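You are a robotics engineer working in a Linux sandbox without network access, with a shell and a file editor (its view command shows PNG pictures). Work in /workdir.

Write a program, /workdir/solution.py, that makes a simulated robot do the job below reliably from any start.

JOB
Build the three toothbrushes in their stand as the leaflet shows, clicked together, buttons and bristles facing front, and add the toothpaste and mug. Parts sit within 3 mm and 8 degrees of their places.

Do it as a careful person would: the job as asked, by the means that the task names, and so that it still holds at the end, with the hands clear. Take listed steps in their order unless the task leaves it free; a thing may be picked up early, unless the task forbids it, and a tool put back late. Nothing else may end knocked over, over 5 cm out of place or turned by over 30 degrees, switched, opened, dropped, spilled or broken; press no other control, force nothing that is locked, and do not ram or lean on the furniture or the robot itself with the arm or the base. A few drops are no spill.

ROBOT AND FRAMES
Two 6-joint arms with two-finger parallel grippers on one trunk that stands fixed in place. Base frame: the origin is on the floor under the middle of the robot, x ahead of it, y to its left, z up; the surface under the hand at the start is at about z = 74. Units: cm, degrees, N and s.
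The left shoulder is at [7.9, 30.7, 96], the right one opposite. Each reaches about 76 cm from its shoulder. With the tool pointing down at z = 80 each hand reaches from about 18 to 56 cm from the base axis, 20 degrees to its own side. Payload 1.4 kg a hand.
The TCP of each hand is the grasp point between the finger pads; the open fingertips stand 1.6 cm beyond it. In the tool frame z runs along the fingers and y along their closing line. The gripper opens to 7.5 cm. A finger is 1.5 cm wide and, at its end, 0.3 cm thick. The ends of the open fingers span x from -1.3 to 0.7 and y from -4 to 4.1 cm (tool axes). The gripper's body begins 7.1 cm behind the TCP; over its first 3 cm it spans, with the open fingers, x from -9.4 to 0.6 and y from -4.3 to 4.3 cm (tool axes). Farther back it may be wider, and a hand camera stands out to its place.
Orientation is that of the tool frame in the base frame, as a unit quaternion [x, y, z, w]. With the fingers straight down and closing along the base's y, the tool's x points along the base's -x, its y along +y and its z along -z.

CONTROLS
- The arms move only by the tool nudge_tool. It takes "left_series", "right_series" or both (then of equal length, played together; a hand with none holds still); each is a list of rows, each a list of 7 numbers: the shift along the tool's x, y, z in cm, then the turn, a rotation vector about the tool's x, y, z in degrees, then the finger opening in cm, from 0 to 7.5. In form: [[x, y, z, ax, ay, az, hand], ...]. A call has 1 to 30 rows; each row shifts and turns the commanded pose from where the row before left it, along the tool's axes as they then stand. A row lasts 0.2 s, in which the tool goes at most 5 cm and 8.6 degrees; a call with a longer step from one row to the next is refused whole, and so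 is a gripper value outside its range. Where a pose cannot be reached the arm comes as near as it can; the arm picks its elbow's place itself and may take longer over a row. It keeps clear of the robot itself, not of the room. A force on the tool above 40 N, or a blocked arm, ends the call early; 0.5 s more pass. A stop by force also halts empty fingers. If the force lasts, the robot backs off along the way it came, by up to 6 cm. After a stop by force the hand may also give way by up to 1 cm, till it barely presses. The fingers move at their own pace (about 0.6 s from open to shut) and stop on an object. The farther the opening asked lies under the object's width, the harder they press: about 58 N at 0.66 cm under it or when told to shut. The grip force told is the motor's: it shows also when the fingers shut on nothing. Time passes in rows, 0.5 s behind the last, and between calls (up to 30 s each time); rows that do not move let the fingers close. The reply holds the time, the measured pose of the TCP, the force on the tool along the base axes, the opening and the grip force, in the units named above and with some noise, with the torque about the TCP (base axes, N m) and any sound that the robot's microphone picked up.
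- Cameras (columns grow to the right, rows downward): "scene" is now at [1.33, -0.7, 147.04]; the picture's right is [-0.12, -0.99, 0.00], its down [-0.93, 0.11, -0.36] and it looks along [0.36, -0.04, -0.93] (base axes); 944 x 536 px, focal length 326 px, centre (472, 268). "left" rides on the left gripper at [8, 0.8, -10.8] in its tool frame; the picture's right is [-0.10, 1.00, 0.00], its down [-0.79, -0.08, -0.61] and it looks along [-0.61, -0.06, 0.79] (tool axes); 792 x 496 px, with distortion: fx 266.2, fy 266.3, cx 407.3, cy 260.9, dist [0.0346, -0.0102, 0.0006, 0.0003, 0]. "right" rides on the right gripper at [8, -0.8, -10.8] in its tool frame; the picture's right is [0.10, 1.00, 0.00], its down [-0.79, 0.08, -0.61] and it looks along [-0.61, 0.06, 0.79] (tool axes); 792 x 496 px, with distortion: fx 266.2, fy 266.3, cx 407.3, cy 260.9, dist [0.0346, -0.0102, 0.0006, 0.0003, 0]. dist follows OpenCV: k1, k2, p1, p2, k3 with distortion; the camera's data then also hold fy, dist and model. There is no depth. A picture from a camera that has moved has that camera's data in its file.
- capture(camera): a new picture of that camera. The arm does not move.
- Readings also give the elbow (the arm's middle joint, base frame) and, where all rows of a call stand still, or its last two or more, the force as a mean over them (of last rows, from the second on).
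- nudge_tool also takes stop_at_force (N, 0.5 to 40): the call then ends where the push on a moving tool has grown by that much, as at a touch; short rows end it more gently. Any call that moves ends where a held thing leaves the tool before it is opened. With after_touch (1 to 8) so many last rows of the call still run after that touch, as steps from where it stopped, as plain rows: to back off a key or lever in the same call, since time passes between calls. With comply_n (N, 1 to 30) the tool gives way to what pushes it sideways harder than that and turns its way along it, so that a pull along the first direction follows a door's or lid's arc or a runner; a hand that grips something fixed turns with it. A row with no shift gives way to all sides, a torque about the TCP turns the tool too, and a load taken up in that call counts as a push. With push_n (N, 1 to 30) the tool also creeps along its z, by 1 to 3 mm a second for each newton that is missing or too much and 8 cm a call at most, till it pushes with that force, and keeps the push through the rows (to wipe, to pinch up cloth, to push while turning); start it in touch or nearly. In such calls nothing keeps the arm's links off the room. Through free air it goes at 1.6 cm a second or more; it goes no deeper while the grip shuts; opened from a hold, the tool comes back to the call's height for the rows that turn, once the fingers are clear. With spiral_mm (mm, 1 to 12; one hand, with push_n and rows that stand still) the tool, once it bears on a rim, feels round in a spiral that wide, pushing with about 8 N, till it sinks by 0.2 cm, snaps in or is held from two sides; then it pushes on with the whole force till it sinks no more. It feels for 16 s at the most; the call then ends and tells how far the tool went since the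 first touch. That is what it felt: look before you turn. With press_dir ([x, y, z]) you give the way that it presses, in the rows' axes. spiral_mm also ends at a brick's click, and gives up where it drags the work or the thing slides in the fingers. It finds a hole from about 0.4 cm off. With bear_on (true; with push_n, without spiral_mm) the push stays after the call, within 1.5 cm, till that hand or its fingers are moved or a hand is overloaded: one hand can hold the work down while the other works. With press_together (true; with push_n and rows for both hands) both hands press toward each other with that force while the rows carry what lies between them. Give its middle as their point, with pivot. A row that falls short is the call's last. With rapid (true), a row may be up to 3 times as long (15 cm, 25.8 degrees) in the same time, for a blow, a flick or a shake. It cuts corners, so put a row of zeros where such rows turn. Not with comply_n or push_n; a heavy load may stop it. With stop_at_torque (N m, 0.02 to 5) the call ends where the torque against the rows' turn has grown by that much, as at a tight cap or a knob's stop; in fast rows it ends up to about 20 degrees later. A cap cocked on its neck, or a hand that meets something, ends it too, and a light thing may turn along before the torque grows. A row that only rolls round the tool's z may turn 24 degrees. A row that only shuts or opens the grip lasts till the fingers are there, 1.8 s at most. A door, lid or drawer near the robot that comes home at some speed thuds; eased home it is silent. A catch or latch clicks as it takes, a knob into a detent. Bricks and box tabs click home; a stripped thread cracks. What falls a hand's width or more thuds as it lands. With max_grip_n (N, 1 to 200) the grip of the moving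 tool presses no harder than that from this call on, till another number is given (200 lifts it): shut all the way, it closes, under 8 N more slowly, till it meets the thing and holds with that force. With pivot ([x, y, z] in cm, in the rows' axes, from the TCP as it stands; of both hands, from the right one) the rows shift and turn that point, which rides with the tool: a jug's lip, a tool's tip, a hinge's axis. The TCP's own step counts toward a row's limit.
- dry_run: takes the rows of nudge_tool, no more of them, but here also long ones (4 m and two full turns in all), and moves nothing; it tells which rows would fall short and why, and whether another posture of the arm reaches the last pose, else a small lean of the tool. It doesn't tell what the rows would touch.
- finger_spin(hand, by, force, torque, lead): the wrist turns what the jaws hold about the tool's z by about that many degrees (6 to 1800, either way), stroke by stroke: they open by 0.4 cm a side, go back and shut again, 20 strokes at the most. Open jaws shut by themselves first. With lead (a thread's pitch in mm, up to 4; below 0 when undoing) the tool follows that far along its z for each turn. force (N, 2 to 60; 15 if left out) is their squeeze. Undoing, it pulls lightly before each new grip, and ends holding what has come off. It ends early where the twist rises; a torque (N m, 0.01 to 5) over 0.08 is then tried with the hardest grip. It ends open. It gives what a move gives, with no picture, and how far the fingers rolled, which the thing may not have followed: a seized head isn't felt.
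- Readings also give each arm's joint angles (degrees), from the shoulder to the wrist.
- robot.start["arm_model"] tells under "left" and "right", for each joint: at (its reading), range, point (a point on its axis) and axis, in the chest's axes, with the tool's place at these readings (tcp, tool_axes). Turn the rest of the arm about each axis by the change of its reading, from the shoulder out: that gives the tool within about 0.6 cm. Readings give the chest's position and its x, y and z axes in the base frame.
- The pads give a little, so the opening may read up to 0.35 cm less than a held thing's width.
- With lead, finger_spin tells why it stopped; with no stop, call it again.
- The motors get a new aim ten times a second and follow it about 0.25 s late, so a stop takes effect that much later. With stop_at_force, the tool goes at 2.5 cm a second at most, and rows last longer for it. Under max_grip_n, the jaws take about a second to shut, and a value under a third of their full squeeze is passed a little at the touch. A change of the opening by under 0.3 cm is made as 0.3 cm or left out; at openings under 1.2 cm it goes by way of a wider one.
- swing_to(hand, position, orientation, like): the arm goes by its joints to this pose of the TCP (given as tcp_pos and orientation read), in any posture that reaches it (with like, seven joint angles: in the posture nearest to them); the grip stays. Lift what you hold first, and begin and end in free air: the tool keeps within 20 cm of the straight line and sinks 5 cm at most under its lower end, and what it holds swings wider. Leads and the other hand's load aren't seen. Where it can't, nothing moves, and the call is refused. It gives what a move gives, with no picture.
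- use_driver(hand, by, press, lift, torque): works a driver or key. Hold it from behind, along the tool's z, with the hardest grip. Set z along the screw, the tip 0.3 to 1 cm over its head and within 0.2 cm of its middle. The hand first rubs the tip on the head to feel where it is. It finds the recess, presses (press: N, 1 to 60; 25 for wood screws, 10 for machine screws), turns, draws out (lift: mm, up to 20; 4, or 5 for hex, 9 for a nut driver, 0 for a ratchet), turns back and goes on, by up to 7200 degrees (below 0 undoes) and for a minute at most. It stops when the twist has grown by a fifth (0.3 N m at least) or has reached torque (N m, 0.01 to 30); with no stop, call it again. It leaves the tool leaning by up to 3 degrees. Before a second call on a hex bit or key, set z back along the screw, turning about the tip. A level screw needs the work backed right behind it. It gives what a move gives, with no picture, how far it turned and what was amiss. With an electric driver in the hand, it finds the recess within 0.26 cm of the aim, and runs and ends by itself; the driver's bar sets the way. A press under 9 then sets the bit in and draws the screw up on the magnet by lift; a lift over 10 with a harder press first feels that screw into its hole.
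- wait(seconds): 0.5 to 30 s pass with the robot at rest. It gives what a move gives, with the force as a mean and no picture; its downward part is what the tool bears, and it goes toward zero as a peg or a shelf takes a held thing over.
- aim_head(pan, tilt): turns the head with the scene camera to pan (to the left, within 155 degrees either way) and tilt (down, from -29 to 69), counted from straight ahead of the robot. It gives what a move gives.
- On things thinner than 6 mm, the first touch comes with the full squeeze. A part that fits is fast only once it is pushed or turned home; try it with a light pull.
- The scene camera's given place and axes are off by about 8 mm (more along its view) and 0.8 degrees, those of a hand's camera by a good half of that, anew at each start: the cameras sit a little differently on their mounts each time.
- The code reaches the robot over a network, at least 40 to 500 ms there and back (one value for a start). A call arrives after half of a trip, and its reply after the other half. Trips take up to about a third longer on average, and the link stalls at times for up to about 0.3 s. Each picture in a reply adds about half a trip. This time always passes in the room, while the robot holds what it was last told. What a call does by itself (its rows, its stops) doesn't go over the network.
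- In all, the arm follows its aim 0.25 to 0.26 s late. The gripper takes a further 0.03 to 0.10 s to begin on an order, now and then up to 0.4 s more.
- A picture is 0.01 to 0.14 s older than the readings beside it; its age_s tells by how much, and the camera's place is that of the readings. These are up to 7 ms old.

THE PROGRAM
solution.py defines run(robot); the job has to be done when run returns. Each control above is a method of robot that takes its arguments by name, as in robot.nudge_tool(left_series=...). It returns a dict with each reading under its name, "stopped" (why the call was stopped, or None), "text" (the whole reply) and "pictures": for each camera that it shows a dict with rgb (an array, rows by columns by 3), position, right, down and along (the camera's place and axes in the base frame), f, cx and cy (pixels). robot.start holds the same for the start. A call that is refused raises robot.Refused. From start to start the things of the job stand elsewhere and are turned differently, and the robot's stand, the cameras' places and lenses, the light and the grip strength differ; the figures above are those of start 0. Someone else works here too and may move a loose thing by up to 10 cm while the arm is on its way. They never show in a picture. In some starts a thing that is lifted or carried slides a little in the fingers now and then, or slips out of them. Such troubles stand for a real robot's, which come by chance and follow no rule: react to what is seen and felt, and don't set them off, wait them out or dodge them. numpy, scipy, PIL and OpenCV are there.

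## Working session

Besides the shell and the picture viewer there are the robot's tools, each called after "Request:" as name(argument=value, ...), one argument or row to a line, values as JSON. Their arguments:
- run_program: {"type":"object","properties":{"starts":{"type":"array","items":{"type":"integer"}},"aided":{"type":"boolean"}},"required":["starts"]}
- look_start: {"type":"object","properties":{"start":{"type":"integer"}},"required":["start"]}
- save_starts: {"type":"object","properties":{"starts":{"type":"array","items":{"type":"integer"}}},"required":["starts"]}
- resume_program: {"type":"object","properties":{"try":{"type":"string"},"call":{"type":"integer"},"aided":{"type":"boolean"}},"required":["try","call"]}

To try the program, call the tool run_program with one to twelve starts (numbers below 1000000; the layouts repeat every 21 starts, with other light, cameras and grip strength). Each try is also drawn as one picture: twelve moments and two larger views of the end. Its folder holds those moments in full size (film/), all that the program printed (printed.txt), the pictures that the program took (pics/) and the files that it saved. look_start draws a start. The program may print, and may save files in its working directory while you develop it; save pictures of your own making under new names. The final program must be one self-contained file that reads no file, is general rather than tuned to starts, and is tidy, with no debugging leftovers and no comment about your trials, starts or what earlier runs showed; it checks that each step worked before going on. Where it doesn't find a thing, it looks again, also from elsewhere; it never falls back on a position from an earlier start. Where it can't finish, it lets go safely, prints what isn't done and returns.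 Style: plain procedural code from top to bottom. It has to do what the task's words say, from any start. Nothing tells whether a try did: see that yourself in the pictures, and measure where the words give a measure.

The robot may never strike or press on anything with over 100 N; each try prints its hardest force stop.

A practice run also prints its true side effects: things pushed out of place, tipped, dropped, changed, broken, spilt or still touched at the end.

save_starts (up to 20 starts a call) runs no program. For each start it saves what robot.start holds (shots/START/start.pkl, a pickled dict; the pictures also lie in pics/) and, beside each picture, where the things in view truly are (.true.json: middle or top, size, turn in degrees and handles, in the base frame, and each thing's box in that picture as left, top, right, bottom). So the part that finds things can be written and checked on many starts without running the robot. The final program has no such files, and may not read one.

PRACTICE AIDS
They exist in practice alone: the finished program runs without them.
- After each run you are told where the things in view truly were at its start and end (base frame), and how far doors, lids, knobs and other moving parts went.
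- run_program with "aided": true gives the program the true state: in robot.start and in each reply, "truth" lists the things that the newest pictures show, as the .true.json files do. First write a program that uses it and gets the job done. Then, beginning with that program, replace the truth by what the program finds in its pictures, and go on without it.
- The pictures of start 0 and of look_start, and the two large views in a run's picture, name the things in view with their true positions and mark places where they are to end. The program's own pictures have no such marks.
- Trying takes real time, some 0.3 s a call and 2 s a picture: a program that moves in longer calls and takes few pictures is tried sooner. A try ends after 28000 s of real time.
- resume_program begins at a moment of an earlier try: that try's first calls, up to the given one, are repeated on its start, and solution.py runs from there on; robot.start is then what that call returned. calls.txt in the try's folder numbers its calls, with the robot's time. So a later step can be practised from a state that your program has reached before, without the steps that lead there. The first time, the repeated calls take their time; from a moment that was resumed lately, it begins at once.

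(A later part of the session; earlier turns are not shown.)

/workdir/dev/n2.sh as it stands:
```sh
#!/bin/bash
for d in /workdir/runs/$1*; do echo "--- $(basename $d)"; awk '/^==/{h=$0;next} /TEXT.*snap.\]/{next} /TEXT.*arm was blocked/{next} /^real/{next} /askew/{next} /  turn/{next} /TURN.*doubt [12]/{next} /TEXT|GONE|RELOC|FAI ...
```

Request:
run_program(
  starts=[121,132,133,134,135,136,137,138,139,140],
  aided=true,
)

```text
start 121: the program ran to its end; ended at 1430 s after 552 calls; force stops 0; side effects: none; picture: runs/040_start121/film.png
truly, at the start (base frame, cm): toothbrush stand middle [40.4, 6.8, 75.4], turned -87.0 degrees; battery sleeve middle [20.9, 21.4, 76.4], turned 87.0 degrees; toothbrush battery middle [30.8, -3.7, 76.5], turned 136.0 degrees; battery sleeve middle [27.1, 5.5, 76.4], turned 61.0 degrees; toothbrush battery middle [55.4, 11.2, 76.5], turned -107.0 degrees; battery sleeve middle [31.8, 42.6, 76.4], turned -32.0 degrees; toothbrush battery middle [37.5, 36.3, 76.5], turned -129.0 degrees; toothpaste tube middle [58.4, 40.0, 80.3], turned 10.0 degrees; tooth mug middle [52.3, 22.8, 78.2], turned -131.0 degrees; motor unit middle [50.5, -23.9, 80.0], turned -108.0 degrees; brush head middle [41.6, -27.8, 78.5], turned -108.0 degrees; motor unit middle [48.4, -30.0, 80.0], turned -108.0 degrees; brush head middle [45.6, -15.4, 78.5], turned -108.0 degrees; motor unit middle [52.5, -17.7, 80.0], turned -108.0 degrees; brush head middle [43.6, -21.6, 78.5], turned -108.0 degrees; cell block middle [26.0, 22.0, 74.9], turned -90.0 degrees
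truly, at the end (base frame, cm): toothbrush stand middle [40.4, 6.8, 75.4], turned -87.0 degrees; battery sleeve middle [40.0, 20.3, 77.2], turned -11.0 degrees; battery sleeve middle [40.4, 14.0, 77.2], turned 109.0 degrees; battery sleeve middle [40.7, 7.8, 77.2], turned -111.0 degrees; toothpaste tube middle [41.1, 1.4, 81.1], turned -87.0 degrees; tooth mug middle [41.1, -5.7, 79.0], turned -176.0 degrees; motor unit middle [40.0, 20.3, 84.0], turned -89.0 degrees; brush head middle [39.8, 20.3, 91.1], turned -87.0 degrees; motor unit middle [40.4, 14.0, 84.0], turned -89.0 degrees; brush head middle [40.2, 14.0, 91.1], turned -89.0 degrees; motor unit middle [40.7, 7.8, 84.0], turned -90.0 degrees; brush head middle [40.5, 7.8, 91.1], turned -87.0 degrees; cell block middle [26.0, 22.0, 74.9], turned -90.0 degrees
All parts are in place.

start 132: the program ran to its end; ended at 1452 s after 606 calls; force stops 0; side effects: none; picture: runs/040_start132/film.png
truly, at the start (base frame, cm): toothbrush stand middle [62.1, -9.8, 75.4], turned 61.0 degrees; battery sleeve middle [55.7, 11.0, 76.4], turned -35.0 degrees; toothbrush battery middle [47.0, 9.7, 76.5], turned -86.0 degrees; battery sleeve middle [57.5, 18.3, 76.4], turned 62.0 degrees; toothbrush battery middle [37.3, 21.1, 76.5], turned 78.0 degrees; battery sleeve middle [49.2, 25.9, 76.4], turned -33.0 degrees; toothbrush battery middle [45.3, -5.9, 76.5], turned 178.0 degrees; toothpaste tube middle [61.3, 33.9, 80.3], turned -32.0 degrees; tooth mug middle [65.8, 15.8, 78.2], turned -50.0 degrees; motor unit middle [50.7, -38.9, 80.0], turned -56.0 degrees; brush head middle [48.4, -48.3, 78.5], turned -56.0 degrees; motor unit middle [54.4, -44.3, 80.0], turned -56.0 degrees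; brush head middle [41.1, -37.6, 78.5], turned -56.0 degrees; motor unit middle [47.1, -33.5, 80.0], turned -56.0 degrees; brush head middle [44.8, -43.0, 78.5], turned -56.0 degrees; peg board middle [47.8, -40.9, 75.3], turned -56.0 degrees
truly, at the end (base frame, cm): toothbrush stand middle [62.1, -9.8, 75.4], turned 61.0 degrees; battery sleeve middle [55.2, -21.4, 77.2], turned -75.0 degrees; battery sleeve middle [58.3, -15.9, 77.2], turned 15.0 degrees; battery sleeve middle [61.4, -10.5, 77.2], turned -13.0 degrees; toothpaste tube middle [64.4, -5.0, 81.1], turned -121.0 degrees; tooth mug middle [68.2, 1.0, 79.0], turned -107.0 degrees; motor unit middle [55.2, -21.4, 84.0], turned 60.0 degrees; brush head middle [55.3, -21.5, 91.1], turned 60.0 degrees; motor unit middle [58.3, -15.9, 84.0], turned 62.0 degrees; brush head middle [58.5, -16.0, 91.1], turned 61.0 degrees; motor unit middle [61.4, -10.5, 84.0], turned 64.0 degrees; brush head middle [61.5, -10.6, 91.1], turned 61.0 degrees; peg board middle [48.9, -40.6, 75.3], turned -54.0 degrees
All parts are in place.

start 133: the program ran to its end; ended at 1310 s after 523 calls; force stops 0; side effects: none; picture: runs/040_start133/film.png
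truly, at the start (base frame, cm): toothbrush stand middle [41.8, -4.5, 75.4], turned -169.0 degrees; battery sleeve middle [52.2, 29.3, 76.4], turned 141.0 degrees; toothbrush battery middle [44.2, 16.9, 76.5], turned -174.0 degrees; battery sleeve middle [61.9, 40.7, 76.4], turned 46.0 degrees; toothbrush battery middle [26.5, 34.2, 76.5], turned 42.0 degrees; battery sleeve middle [46.9, 7.1, 76.4], turned -151.0 degrees; toothbrush battery middle [31.1, 5.5, 76.5], turned -48.0 degrees; toothpaste tube middle [44.8, 48.1, 80.3], turned -6.0 degrees; tooth mug middle [41.4, 23.3, 78.2], turned -11.0 degrees; motor unit middle [36.8, -29.9, 80.0], turned -94.0 degrees; brush head middle [29.1, -35.9, 78.5], turned -94.0 degrees; motor unit middle [36.3, -36.4, 80.0], turned -94.0 degrees; brush head middle [30.1, -22.9, 78.5], turned -94.0 degrees; motor unit middle [37.3, -23.4, 80.0], turned -94.0 degrees; brush head middle [29.6, -29.4, 78.5], turned -94.0 degrees; peg board middle [33.3, -29.7, 75.3], turned -94.0 degrees
truly, at the end (base frame, cm): toothbrush stand middle [41.8, -4.5, 75.4], turned -169.0 degrees; battery sleeve middle [55.2, -2.3, 77.2], turned 113.0 degrees; battery sleeve middle [49.0, -3.5, 77.2], turned 26.0 degrees; battery sleeve middle [42.9, -4.7, 77.2], turned -152.0 degrees; toothpaste tube middle [36.6, -6.0, 81.1], turned 11.0 degrees; tooth mug middle [29.6, -6.9, 79.0], turned -58.0 degrees; motor unit middle [55.2, -2.3, 84.0], turned -170.0 degrees; brush head middle [55.2, -2.1, 91.1], turned -170.0 degrees; motor unit middle [49.0, -3.5, 84.0], turned -165.0 degrees; brush head middle [49.0, -3.3, 91.1], turned -170.0 degrees; motor unit middle [42.9, -4.7, 84.0], turned -169.0 degrees; brush head middle [55.0, -48.2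, 77.7], turned 153.0 degrees; peg board middle [33.0, -30.1, 75.3], turned -93.0 degrees; cell block middle [26.0, 17.0, 74.9], turned -90.0 degrees
Not in place: orange head

start 134: the program ran to its end; ended at 1516 s after 668 calls; force stops 0; side effects: tooth paste on the floor; picture: runs/040_start134/film.png
truly, at the start (base frame, cm): toothbrush stand middle [50.8, 10.4, 75.4], turned -88.0 degrees; battery sleeve middle [61.4, 19.3, 76.4], turned 151.0 degrees; toothbrush battery middle [51.4, 49.3, 76.5], turned -96.0 degrees; battery sleeve middle [38.8, 8.6, 76.4], turned 1.0 degrees; toothbrush battery middle [68.4, 37.8, 76.5], turned 136.0 degrees; battery sleeve middle [37.1, 43.6, 76.4], turned -119.0 degrees; toothbrush battery middle [61.3, 2.2, 76.5], turned -12.0 degrees; toothpaste tube middle [52.5, 33.2, 80.3], turned -63.0 degrees; tooth mug middle [60.9, 33.7, 78.2], turned -136.0 degrees; motor unit middle [55.0, -18.4, 80.0], turned -53.0 degrees; brush head middle [53.1, -27.9, 78.5], turned -53.0 degrees; motor unit middle [58.8, -23.6, 80.0], turned -53.0 degrees; brush head middle [45.3, -17.5, 78.5], turned -53.0 degrees; motor unit middle [51.1, -13.2, 80.0], turned -53.0 degrees; brush head middle [49.2, -22.7, 78.5], turned -53.0 degrees; cell block middle [41.0, 22.0, 74.9], turned -90.0 degrees
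truly, at the end (base frame, cm): toothbrush stand middle [50.8, 10.4, 75.4], turned -88.0 degrees; battery sleeve middle [50.7, 23.8, 77.2], turned 141.0 degrees; battery sleeve middle [50.9, 17.6, 77.2], turned 17.0 degrees; battery sleeve middle [51.2, 11.3, 77.2], turned -162.0 degrees; toothpaste tube middle [50.3, 53.5, 1.3], turned 112.0 degrees; tooth mug middle [51.3, -2.1, 79.0], turned -149.0 degrees; motor unit middle [50.7, 23.8, 84.0], turned -88.0 degrees; brush head middle [50.5, 23.8, 91.1], turned -88.0 degrees; motor unit middle [50.9, 17.6, 84.0], turned -90.0 degrees; brush head middle [50.7, 17.6, 91.1], turned -87.0 degrees; motor unit middle [51.2, 11.3, 84.0], turned -90.0 degrees; brush head middle [51.0, 11.3, 91.1], turned -86.0 degrees
Not in place: tube

start 135: the program ran to its end; ended at 1485 s after 594 calls; force stops 0; side effects: none; picture: runs/040_start135/film.png
truly, at the start (base frame, cm): toothbrush stand middle [45.1, 0.9, 75.4], turned -130.0 degrees; battery sleeve middle [56.2, 31.2, 76.4], turned -5.0 degrees; toothbrush battery middle [34.0, 32.9, 76.5], turned -90.0 degrees; battery sleeve middle [42.3, 21.9, 76.4], turned -18.0 degrees; toothbrush battery middle [29.3, 28.1, 76.5], turned -125.0 degrees; battery sleeve middle [39.8, 27.7, 76.4], turned 148.0 degrees; toothbrush battery middle [27.0, -9.4, 76.5], turned 161.0 degrees; toothpaste tube middle [39.8, 37.6, 80.3], turned -112.0 degrees; tooth mug middle [49.8, 31.1, 78.2], turned -160.0 degrees; motor unit middle [33.4, -31.6, 80.0], turned -99.0 degrees; brush head middle [25.3, -36.9, 78.5], turned -99.0 degrees; motor unit middle [32.4, -38.0, 80.0], turned -99.0 degrees; brush head middle [27.3, -24.1, 78.5], turned -99.0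 degrees; motor unit middle [34.4, -25.2, 80.0], turned -99.0 degrees; brush head middle [26.3, -30.5, 78.5], turned -99.0 degrees; peg board middle [29.9, -31.1, 75.3], turned -99.0 degrees
truly, at the end (base frame, cm): toothbrush stand middle [45.1, 0.9, 75.4], turned -130.0 degrees; battery sleeve middle [54.1, 11.0, 77.2], turned 4.0 degrees; battery sleeve middle [50.0, 6.1, 77.2], turned -144.0 degrees; battery sleeve middle [45.9, 1.3, 77.2], turned 95.0 degrees; toothpaste tube middle [41.9, -3.6, 81.1], turned -130.0 degrees; tooth mug middle [37.0, -8.6, 79.0], turned 102.0 degrees; motor unit middle [54.1, 11.0, 84.0], turned -130.0 degrees; brush head middle [53.9, 11.1, 91.1], turned -131.0 degrees; motor unit middle [50.0, 6.1, 84.0], turned -130.0 degrees; brush head middle [49.8, 6.3, 91.1], turned -131.0 degrees; motor unit middle [45.9, 1.3, 84.0], turned -133.0 degrees; brush head middle [45.8, 1.4, 91.1], turned -132.0 degrees; peg board middle [29.8, -30.9, 75.3], turned -99.0 degrees
All parts are in place.

start 136: the program ran to its end; ended at 1550 s after 672 calls; force stops 0; side effects: none; picture: runs/040_start136/film.png
truly, at the start (base frame, cm): toothbrush stand middle [51.0, 0.0, 75.4], turned -90.0 degrees; battery sleeve middle [45.1, 36.6, 76.4], turned -176.0 degrees; toothbrush battery middle [63.3, -5.5, 76.5], turned 88.0 degrees; battery sleeve middle [49.1, 43.2, 76.4], turned -28.0 degrees; toothbrush battery middle [42.8, 6.9, 76.5], turned 102.0 degrees; battery sleeve middle [51.0, 26.5, 76.4], turned -73.0 degrees; toothbrush battery middle [60.4, -22.0, 76.5], turned 151.0 degrees; toothpaste tube middle [66.1, 30.1, 80.3], turned 174.0 degrees; tooth mug middle [62.7, 10.0, 78.2], turned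 12.0 degrees; motor unit middle [49.1, -35.8, 80.0], turned -72.0 degrees; brush head middle [44.3, -44.2, 78.5], turned -72.0 degrees; motor unit middle [51.2, -42.0, 80.0], turned -72.0 degrees; brush head middle [40.3, -31.9, 78.5], turned -72.0 degrees; motor unit middle [47.1, -29.7, 80.0], turned -72.0 degrees; brush head middle [42.3, -38.1, 78.5], turned -72.0 degrees; peg board middle [45.8, -36.9, 75.3], turned -72.0 degrees
truly, at the end (base frame, cm): toothbrush stand middle [51.0, 0.0, 75.4], turned -90.0 degrees; battery sleeve middle [51.4, 13.4, 77.2], turned 166.0 degrees; battery sleeve middle [51.4, 7.3, 77.2], turned -74.0 degrees; battery sleeve middle [51.4, 0.9, 77.2], turned -105.0 degrees; toothpaste tube middle [51.4, -5.4, 81.1], turned -91.0 degrees; tooth mug middle [50.9, -12.4, 79.0], turned 15.0 degrees; motor unit middle [51.4, 13.4, 84.0], turned -86.0 degrees; brush head middle [51.2, 13.4, 91.1], turned -89.0 degrees; motor unit middle [51.4, 7.2, 84.0], turned -94.0 degrees; brush head middle [51.2, 7.2, 91.1], turned -90.0 degrees; motor unit middle [51.4, 0.9, 84.0], turned -93.0 degrees; brush head middle [51.2, 0.9, 91.1], turned -89.0 degrees; peg board middle [45.7, -36.7, 75.3], turned -71.0 degrees
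All parts are in place.

start 137: the program ran to its end; ended at 1899 s after 723 calls; force stops 1, the hardest at 40 N; side effects: none; picture: runs/040_start137/film.png
truly, at the start (base frame, cm): toothbrush stand middle [47.2, 3.9, 75.4], turned 102.0 degrees; battery sleeve middle [63.7, 32.5, 76.4], turned -146.0 degrees; toothbrush battery middle [72.4, 22.8, 76.5], turned 143.0 degrees; battery sleeve middle [36.3, 35.1, 76.4], turned -165.0 degrees; toothbrush battery middle [68.9, 18.8, 76.5], turned 74.0 degrees; battery sleeve middle [40.1, 44.2, 76.4], turned 48.0 degrees; toothbrush battery middle [35.9, 13.5, 76.5], turned 129.0 degrees; toothpaste tube middle [42.9, 29.9, 80.3], turned -2.0 degrees; tooth mug middle [53.9, 26.5, 78.2], turned 174.0 degrees; motor unit middle [49.8, -31.0, 80.0], turned -99.0 degrees; brush head middle [41.7, -36.4, 78.5], turned -99.0 degrees; motor unit middle [48.9, -37.4, 80.0], turned -99.0 degrees; brush head middle [43.7, -23.5, 78.5], turned -99.0 degrees; motor unit middle [50.8, -24.6, 80.0], turned -99.0 degrees; brush head middle [42.7, -29.9, 78.5], turned -99.0 degrees; peg board middle [46.4, -30.5, 75.3], turned -99.0 degrees
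truly, at the end (base frame, cm): toothbrush stand middle [47.2, 3.9, 75.4], turned 102.0 degrees; battery sleeve middle [49.5, -9.4, 77.2], turned 56.0 degrees; battery sleeve middle [48.3, -3.2, 77.2], turned 176.0 degrees; battery sleeve middle [47.0, 2.9, 77.2], turned -3.0 degrees; toothpaste tube middle [45.7, 9.0, 81.1], turned -77.0 degrees; tooth mug middle [44.7, 16.0, 79.0], turned 115.0 degrees; motor unit middle [49.5, -9.4, 84.0], turned 101.0 degrees; brush head middle [49.7, -9.4, 91.1], turned 101.0 degrees; motor unit middle [48.3, -3.2, 84.0], turned 100.0 degrees; brush head middle [48.5, -3.2, 91.1], turned 100.0 degrees; motor unit middle [47.0, 2.9, 84.0], turned 100.0 degrees; brush head middle [47.2, 3.0, 91.1], turned 102.0 degrees
All parts are in place.

start 138: the program ran to its end; ended at 1593 s after 652 calls; force stops 0; side effects: none; picture: runs/040_start138/film.png
truly, at the start (base frame, cm): toothbrush stand middle [47.7, 8.9, 75.4], turned -97.0 degrees; battery sleeve middle [58.7, 43.7, 76.4], turned -39.0 degrees; toothbrush battery middle [41.6, 50.4, 76.5], turned 102.0 degrees; battery sleeve middle [44.8, 43.0, 76.4], turned -60.0 degrees; toothbrush battery middle [32.9, 5.6, 76.5], turned 139.0 degrees; battery sleeve middle [27.5, 38.4, 76.4], turned 113.0 degrees; toothbrush battery middle [34.6, 0.7, 76.5], turned -17.0 degrees; toothpaste tube middle [37.7, 33.9, 80.3], turned 32.0 degrees; tooth mug middle [46.1, 34.4, 78.2], turned -111.0 degrees; motor unit middle [50.2, -19.8, 80.0], turned -70.0 degrees; brush head middle [45.7, -28.4, 78.5], turned -70.0 degrees; motor unit middle [52.5, -25.9, 80.0], turned -70.0 degrees; brush head middle [41.2, -16.2, 78.5], turned -70.0 degrees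; motor unit middle [47.9, -13.7, 80.0], turned -70.0 degrees; brush head middle [43.5, -22.3, 78.5], turned -70.0 degrees; cell block middle [31.0, 22.0, 74.9], turned -90.0 degrees
truly, at the end (base frame, cm): toothbrush stand middle [47.7, 8.9, 75.4], turned -97.0 degrees; battery sleeve middle [49.8, 22.2, 77.2], turned -52.0 degrees; battery sleeve middle [49.0, 16.0, 77.2], turned -112.0 degrees; battery sleeve middle [48.2, 9.7, 77.2], turned 38.0 degrees; toothpaste tube middle [47.5, 3.4, 81.1], turned 83.0 degrees; tooth mug middle [46.1, -3.6, 79.0], turned 168.0 degrees; motor unit middle [49.8, 22.2, 84.0], turned -97.0 degrees; brush head middle [49.6, 22.2, 91.1], turned -98.0 degrees; motor unit middle [49.0, 16.0, 84.0], turned -98.0 degrees; brush head middle [48.8, 16.1, 91.1], turned -98.0 degrees; motor unit middle [48.2, 9.7, 84.0], turned -100.0 degrees; brush head middle [48.0, 9.7, 91.1], turned -99.0 degrees; cell block middle [31.0, 22.0, 74.9], turned -90.0 degrees
All parts are in place.

start 139: the program ran to its end; ended at 1684 s after 675 calls; force stops 0; side effects: none; picture: runs/040_start139/film.png
truly, at the start (base frame, cm): toothbrush stand middle [39.5, -0.4, 75.4], turned 180.0 degrees; battery sleeve middle [42.7, 51.6, 76.4], turned 164.0 degrees; toothbrush battery middle [30.0, 34.8, 76.5], turned -133.0 degrees; battery sleeve middle [65.2, 28.6, 76.4], turned -75.0 degrees; toothbrush battery middle [21.7, 6.8, 76.5], turned 47.0 degrees; battery sleeve middle [47.9, 44.6, 76.4], turned -8.0 degrees; toothbrush battery middle [34.6, 42.0, 76.5], turned -81.0 degrees; toothpaste tube middle [41.0, 20.1, 80.3], turned -12.0 degrees; tooth mug middle [47.8, 37.3, 78.2], turned 75.0 degrees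; motor unit middle [50.4, -24.6, 80.0], turned -105.0 degrees; brush head middle [41.8, -29.0, 78.5], turned -105.0 degrees; motor unit middle [48.8, -30.9, 80.0], turned -105.0 degrees; brush head middle [45.2, -16.5, 78.5], turned -105.0 degrees; motor unit middle [52.1, -18.3, 80.0], turned -105.0 degrees; brush head middle [43.5, -22.8, 78.5], turned -105.0 degrees; cell block middle [26.0, 22.0, 74.9], turned -90.0 degrees
truly, at the end (base frame, cm): toothbrush stand middle [39.5, -0.3, 75.4], turned 180.0 degrees; battery sleeve middle [53.0, -0.8, 77.2], turned 105.0 degrees; battery sleeve middle [46.7, -0.7, 77.2], turned -135.0 degrees; battery sleeve middle [40.4, -0.7, 77.2], turned -106.0 degrees; toothpaste tube middle [34.1, -0.8, 81.1], turned -2.0 degrees; tooth mug middle [27.0, -0.3, 79.0], turned 44.0 degrees; motor unit middle [53.0, -0.8, 84.0], turned 178.0 degrees; brush head middle [53.0, -0.6, 91.1], turned 180.0 degrees; motor unit middle [46.7, -0.7, 84.0], turned 179.0 degrees; brush head middle [46.7, -0.5, 91.1], turned -177.0 degrees; motor unit middle [40.4, -0.7, 84.0], turned 179.0 degrees; brush head middle [40.4, -0.5, 91.1], turned -179.0 degrees; cell block middle [26.0, 22.0, 74.9], turned -90.0 degrees
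All parts are in place.

start 140: the program ran to its end; ended at 1352 s after 567 calls; force stops 0; side effects: none; picture: runs/040_start140/film.png
truly, at the start (base frame, cm): toothbrush stand middle [47.7, 11.2, 75.4], turned -65.0 degrees; battery sleeve middle [42.8, 43.3, 76.4], turned 23.0 degrees; toothbrush battery middle [31.7, 12.9, 76.5], turned -90.0 degrees; battery sleeve middle [67.0, 35.3, 76.4], turned 154.0 degrees; toothbrush battery middle [43.6, 38.9, 76.5], turned -19.0 degrees; battery sleeve middle [36.6, 44.3, 76.4], turned 41.0 degrees; toothbrush battery middle [26.7, -6.3, 76.5], turned 126.0 degrees; toothpaste tube middle [51.4, 49.6, 80.3], turned 166.0 degrees; tooth mug middle [52.9, 39.3, 78.2], turned 72.0 degrees; motor unit middle [56.3, -18.5, 80.0], turned -76.0 degrees; brush head middle [50.9, -26.5, 78.5], turned -76.0 degrees; motor unit middle [57.9, -24.8, 80.0], turned -76.0 degrees; brush head middle [47.8, -13.9, 78.5], turned -76.0 degrees; motor unit middle [54.8, -12.2, 80.0], turned -76.0 degrees; brush head middle [49.4, -20.2, 78.5], turned -76.0 degrees; cell block middle [31.0, 27.0, 74.9], turned -90.0 degrees
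truly, at the end (base frame, cm): toothbrush stand middle [47.7, 11.2, 75.4], turned -65.0 degrees; battery sleeve middle [42.3, 23.5, 77.2], turned -13.0 degrees; battery sleeve middle [45.1, 17.9, 77.2], turned 101.0 degrees; battery sleeve middle [47.7, 12.2, 77.2], turned -20.0 degrees; toothpaste tube middle [50.4, 6.4, 81.1], turned 116.0 degrees; tooth mug middle [53.0, -0.2, 79.0], turned 21.0 degrees; motor unit middle [42.3, 23.5, 84.0], turned -62.0 degrees; brush head middle [42.2, 23.5, 91.1], turned -66.0 degrees; motor unit middle [45.1, 17.9, 84.0], turned -66.0 degrees; brush head middle [44.9, 17.8, 91.1], turned -64.0 degrees; motor unit middle [47.7, 12.2, 84.0], turned -65.0 degrees; brush head middle [47.5, 12.1, 91.1], turned -64.0 degrees; cell block middle [31.0, 27.0, 74.9], turned -90.0 degrees
All parts are in place.
```

```bash
cd /workdir/dev; ls; wc -l src/*.py; ./n2.sh 040_start133 200 60
```

```text
__pycache__
_st.py
a.png
b.png
ba.py
baf.py
build.py
cal.py
dry2.pkl
dump.py
dv.py
e.py
e1.py
e10.py
e11.py
e12.py
e2.py
e3.py
e4.py
e5.py
e6.py
e7.py
e8.py
e9.py
ed.py
ex.py
fits.pkl
hooks.py
k.py
keep_solution.py
kin.py
lg.py
lib.py
log.py
m.py
mkres.py
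mont.py
mont0.png
mont18.png
mont9.png
n.sh
n2.sh
n3.sh
o1
o1.txt
o2
o2.txt
o3
o_119.txt
o_121.txt
o_125.txt
o_128.txt
o_130.txt
o_131.txt
p
p6
restore.py
shape.pkl
src
src_022
src_026
src_029
src_034
src_038
src_040
t1.py
t10.py
t11.py
t12.py
t13.py
t14.py
t15.py
t16.py
t17.py
t18.py
t19.py
t2.py
t20.py
t20b.py
t20c.py
t21.py
t22.py
t23.py
t24.py
t25.py
t26.py
t27.py
t28.py
t29.py
t3.py
t30.py
t31.py
t32.py
t33.py
t34.py
t35.py
t36.py
t37.py
t38.py
t39.py
t4.py
t40.py
t41.py
t42.py
t43.py
t44.py
t45.py
t46.py
t47.py
t48.py
t49.py
t5.py
t50.py
t51.py
t52.py
t53.py
t54.py
t55.py
t56.py
t57.py
t58.py
t59.py
t6.py
t60.py
t61.py
t62.py
t63.py
t64.py
t65.py
t66.py
t67.py
t68.py
t7.py
t70.py
t71.py
t72.py
t73.py
t74.py
t75.py
t76.py
t77.py
t78.py
t8.py
t80.py
t81.py
t82.py
t83.py
t84.py
t85.py
t9.py
t90.py
t91.py
t92.py
v.py
x1.py
x10.pkl
x10.py
x11.py
x2.py
x3.py
x4.py
x5.py
x6.py
x7.py
x8.py
x9.py
y1.py
y2.py
y3.py
    95 src/00_head.py
   125 src/10_geometry.py
    86 src/20_shapes.py
   220 src/30_vision.py
   132 src/40_arm.py
   273 src/50_scene.py
   101 src/60_plan.py
   178 src/61_legs.py
   133 src/70_sight.py
   245 src/75_survey.py
   392 src/80_work.py
    97 src/90_run.py
  2077 total
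--- 040_start133
== motor.p right head 86 pitch 20 cost 0.7   call 195
  DROPPED motor.p row 3 at [ 38.76 -34.71  83.67]
  SEARCH motor.p
  RELOCATE 209 motor.p True [ 39.92 -35.36  79.2 ] tilt 0 to -101 |true [-0.44  0.46  0.8 ] z74.8 t0 y-162
  INSPECT 214 motor.p True [ 39.28 -34.96  80.  ] tilt 0 to 0 |true [0.2  0.06 0.  ] z74.8 t0 y168
== head.t right head -4 pitch 10 cost 10.1  relay [ 50. -18.] tilt 0 call 269
  DROPPED in lift head.t row 5
  LOAD GONE 276 0.0
  TAKE FAILED width 2.84
  STALL head.t 1
  SEARCH head.t
  RELOCATE 281 head.t True [ 30.72 -36.4   77.75] tilt 0 to -109 |true [-0.53  0.47  0.75] z74.8 t0 y-3
  INSPECT 286 head.t True [ 30.17 -36.    78.55] tilt 0 to 0 |true [ 0.02  0.07 -0.05] z74.8 t0 y-3
== head.o right head -3 pitch 10 cost 7.2  relay [38.  6.] tilt 0 call 333
  DROPPED in lift head.o row 6
  LOAD GONE 342 0.0
  TAKE FAILED width 2.84
  STALL head.o 1
  SEARCH head.o
  RELOCATE 347 head.o True [ 25.36 -33.23  74.7 ] tilt 90 to -177 |true [-0.01  0.33  0.4 ] z73.8 t98 y-68
  INSPECT 354 head.o True [ 25.17 -32.62  74.82] tilt 92 to -180 |true [ 0.17 -0.29  0.28] z73.8 t98 y-32
== head.o right head -2 pitch -9 cost 58.3 FALLEN rel 102 level 2.7 open 1.8 relay [ 34.65 -45.35] tilt 90 call 355
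  ROUTE 357 3.5 top 27.9 gaps [5.7  0.09 0.09]
  INSPECT 378 head.o True [ 32.01 -48.11  75.2 ] tilt 89 to -139 |true [ 0.44 -0.21 -0.5 ] z74.0 t90 y-79
== head.t left head -15 pitch 54 cost 3.7   call 415
  STALL head.o 2
  STALL head.o 3
  STALL head.o 4
== mug.y left head -15 pitch 20 cost 0.0   call 457
  DROPPED in lift mug.y row 4
  LOAD GONE 465 0.0
  TAKE FAILED width 7.26
  STALL mug.y 1
  SEARCH mug.y
  RELOCATE 470 mug.y True [40.92 23.52 78.25] tilt 0 to 84 |true [ 0.15  0.1  -0.05] z74.0 t0
  INSPECT 475 mug.y True [40.96 23.7  78.25] tilt 0 to 0 |true [ 0.1  -0.08 -0.05] z74.0 t0
```

```bash
cd /workdir/dev; ./n2.sh 040_start134 200 60; ./n2.sh 040_start137 200 60
```

```text
--- 040_start134
  SEARCH battery.t
  RELOCATE 36 battery.t False None 
  RELOCATE 38 battery.t False None 
  RELOCATE 41 battery.t True [67.93 37.3  76.45] tilt 0 to -77 |true [0.26 0.66 0.05] z74.0 t0
  INSPECT 49 battery.t True [68.43 37.79 76.45] tilt 0 to 0 |true [-0.25  0.17  0.05] z74.0 t0
== battery.t left head 0 pitch 37 cost 5.1   call 114
  DROPPED in lift battery.t row 5
  LOAD GONE 122 0.0
  TAKE FAILED width 3.2
  STALL battery.t 1
  SEARCH battery.t
  RELOCATE 127 battery.t True [66.75 41.29 74.7 ] tilt 90 to 111 |true [-0.3  -0.24  0.  ] z73.8 t90
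  INSPECT 132 battery.t True [67.61 40.38 74.69] tilt 90 to 112 |true [-1.14  0.68  0.01] z73.8 t90
== battery.t left head 112 pitch 0 cost 64.6 FALLEN rel 90 level 3.6 open 2.0 relay [45.23 39.88] tilt 90 call 133
  INSPECT 159 battery.t True [44.78 41.37 74.69] tilt 90 to 119 |true [-0.22 -0.18  0.01] z73.9 t90
== motor.p right head 67 pitch 50 cost 3.1   call 248
   # 270 TEXT ["right hand out of reach, approached as far as the arm can: row 1 (row 1: the arm can't take that pose from this posture; short by 0.0 cm and 7.0 degrees)"]
== head.o right head 36 pitch 54 cost 3.7   call 424
  DROPPED in lift head.o row 3
  LOAD GONE 435 0.0
  TAKE FAILED width 2.81
  STALL head.o 1
  SEARCH head.o
  RELOCATE 440 head.o True [ 49.18 -22.76  77.75] tilt 0 to -101 |true [-0.23 -0.02  0.75] z74.8 t0 y168
  INSPECT 445 head.o True [ 48.43 -22.79  78.55] tilt 0 to 0 |true [ 0.52 -0.   -0.05] z74.8 t0 y7
  STALL head.o 2
== tube.b left head -62 pitch 20 cost 9.0  relay [38.  6.] tilt 0 call 522
  DROPPED tube.b row 11 at [42.52 26.38 92.31]
   # 533 TEXT ['heard: thud']
  SEARCH tube.b
  RELOCATE 537 tube.b False None 
  RELOCATE 539 tube.b False None 
  RELOCATE 541 tube.b False None 
  RELOCATE 543 tube.b False None 
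  RELOCATE 545 tube.b False None 
  RELOCATE 547 tube.b False None 
  RELOCATE 550 tube.b False None 
  RELOCATE 552 tube.b False None 
  RELOCATE 554 tube.b False None 
  RELOCATE 556 tube.b False None 
  RELOCATE 558 tube.b False None 
  STALL tube.b 1
  SEARCH tube.b
  RELOCATE 561 tube.b False None 
  RELOCATE 563 tube.b False None 
  RELOCATE 566 tube.b False None 
  RELOCATE 569 tube.b False None 
  RELOCATE 571 tube.b False None 
  RELOCATE 574 tube.b False None 
  RELOCATE 576 tube.b True [49.41 27.08 75.6 ] tilt 90 to 60 |true [  0.75  26.44 -74.3 ] z-1.5 t95 y-38
  INSPECT 582 tube.b False None 
  STALL tube.b 2
== mug.y left head 10 pitch 30 cost 0.3   call 583
  DROPPED in lift mug.y row 3
  LOAD GONE 591 0.0
  TAKE FAILED width 7.27
  STALL mug.y 1
  SEARCH mug.y
  RELOCATE 596 mug.y True [61.52 34.39 76.8 ] tilt 90 to 30 |true [-1.41 -0.78  1.4 ] z74.0 t0
  INSPECT 602 mug.y True [60.32 33.54 78.25] tilt 0 to 0 |true [-0.21  0.06 -0.05] z74.0 t0
--- 040_start137
== sleeve.t left head -2 pitch 37 cost 0.7   call 35
  DROPPED in lift sleeve.t row 5
  LOAD GONE 46 0.0
  TAKE FAILED width 4.16
  STALL sleeve.t 1
  SEARCH sleeve.t
  RELOCATE 51 sleeve.t True [61.62 33.36 75.2 ] tilt 90 to 112 |true [ 0.27 -0.18 -0.  ] z74.0 t90
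  INSPECT 56 sleeve.t True [61.6  33.37 75.19] tilt 90 to 115 |true [ 0.29 -0.19  0.01] z74.0 t90
== sleeve.t left head -70 pitch 24 cost 18.9 FALLEN rel 65 level 3.0 open 3.6 relay [57.2  33.92] tilt 90 call 57
  INSPECT 77 sleeve.t True [56.47 36.35 75.19] tilt 90 to 118 |true [ 0.06 -0.42  0.01] z73.8 t90
== sleeve.p left head 37 pitch 30 cost 0.4   call 95
  DROPPED in lift sleeve.p row 4
  LOAD GONE 102 0.0
  TAKE FAILED width 4.26
  STALL sleeve.p 1
  SEARCH sleeve.p
  RELOCATE 107 sleeve.p True [33.85 30.72 75.2 ] tilt 90 to -121 |true [ 0.21 -0.11  0.  ] z73.5 t90
  INSPECT 112 sleeve.p True [33.73 30.72 75.19] tilt 90 to -120 |true [ 0.32 -0.12  0.01] z73.5 t90
== sleeve.p left head -120 pitch -38 cost 10.5 FALLEN rel 52 level 3.1 open 3.4 relay [50. 36.] tilt 0 call 113
  TAKE FAILED width 3.36
  STALL sleeve.p 2
== sleeve.o left head 23 pitch 20 cost 0.0   call 123
  GONE 132 block.g
  GONE 132 sleeve.p
  GONE 134 block.g
  GONE 134 sleeve.p
  RELOCATE 134 sleeve.p True [35.69 30.32 75.2 ] tilt 90 to -112 |true [ 0.17 -0.04  0.  ] z74.0 t90
== sleeve.t left head 15 pitch 37 cost 0.7   call 147
  INSPECT 174 sleeve.p True [35.54 30.34 75.19] tilt 90 to -112 |true [ 0.31 -0.06  0.01] z74.0 t90
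== sleeve.p left head -112 pitch -38 cost 15.5 FALLEN rel 52 level 2.1 open 3.4 relay [50. 42.] tilt 0 call 175
  TAKE FAILED width 3.43
  STALL sleeve.p 3
== sleeve.p left head 70 pitch 12 cost 17.6 FALLEN rel 78 level 2.7 open 3.6 relay [32.62 33.68] tilt 90 call 183
  INSPECT 206 sleeve.p True [32.39 36.08 75.19] tilt 90 to 105 |true [0.43 0.04 0.01] z73.5 t90
== battery.t right head 58 pitch 20 cost 0.0   call 247
  RELOCATE 251 battery.t True [40.01 14.72 74.7 ] tilt 90 to 48 |true [-2.04 -2.49  1.8 ] z74.0 t0
  TAKE FAILED width 3.2
  STALL battery.t 1
  INSPECT 258 battery.t True [37.63 12.45 76.45] tilt 0 to 0 |true [ 0.31 -0.19  0.05] z74.0 t0
== battery.p left head 13 pitch 58 cost 3.8   call 281
  NOT HOME 303
  INSPECT 310 battery.p False None 
  STALL battery.p 1
  SEARCH battery.p
== motor.p right head -114 pitch 20 cost 3.6   call 342
  DROPPED in lift motor.p row 5
  LOAD GONE 350 0.0
  TAKE FAILED width 4.26
  STALL motor.p 1
  SEARCH motor.p
  RELOCATE 355 motor.p True [ 48.01 -39.05  80.  ] tilt 0 to 17 |true [-0.38  0.08 -0.  ] z74.8 t0 y173
  INSPECT 360 motor.p True [ 47.9  -39.04  80.  ] tilt 0 to 0 |true [-0.27  0.07  0.  ] z74.8 t0 y138
== head.t right head 75 pitch 20 cost 0.8   call 506
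   # 526 TEXT ['heard: snap', 'stopped in row 7 (right hand): the force on the tool passed its limit at 40 N (the readings are from after the stop); the commanded pose is now the measu
== head.o left head -105 pitch 30 cost 0.7   call 574
  GONE 601 block.g
== mug.y left head -7 pitch 20 cost 0.3   call 625
  DROPPED mug.y row 16 at [49.87 21.85 88.11]
  SEARCH mug.y
  RELOCATE 640 mug.y True [57.94 23.81 76.8 ] tilt 90 to 21 |true [ 0.33 -0.09  0.  ] z73.8 t90
```

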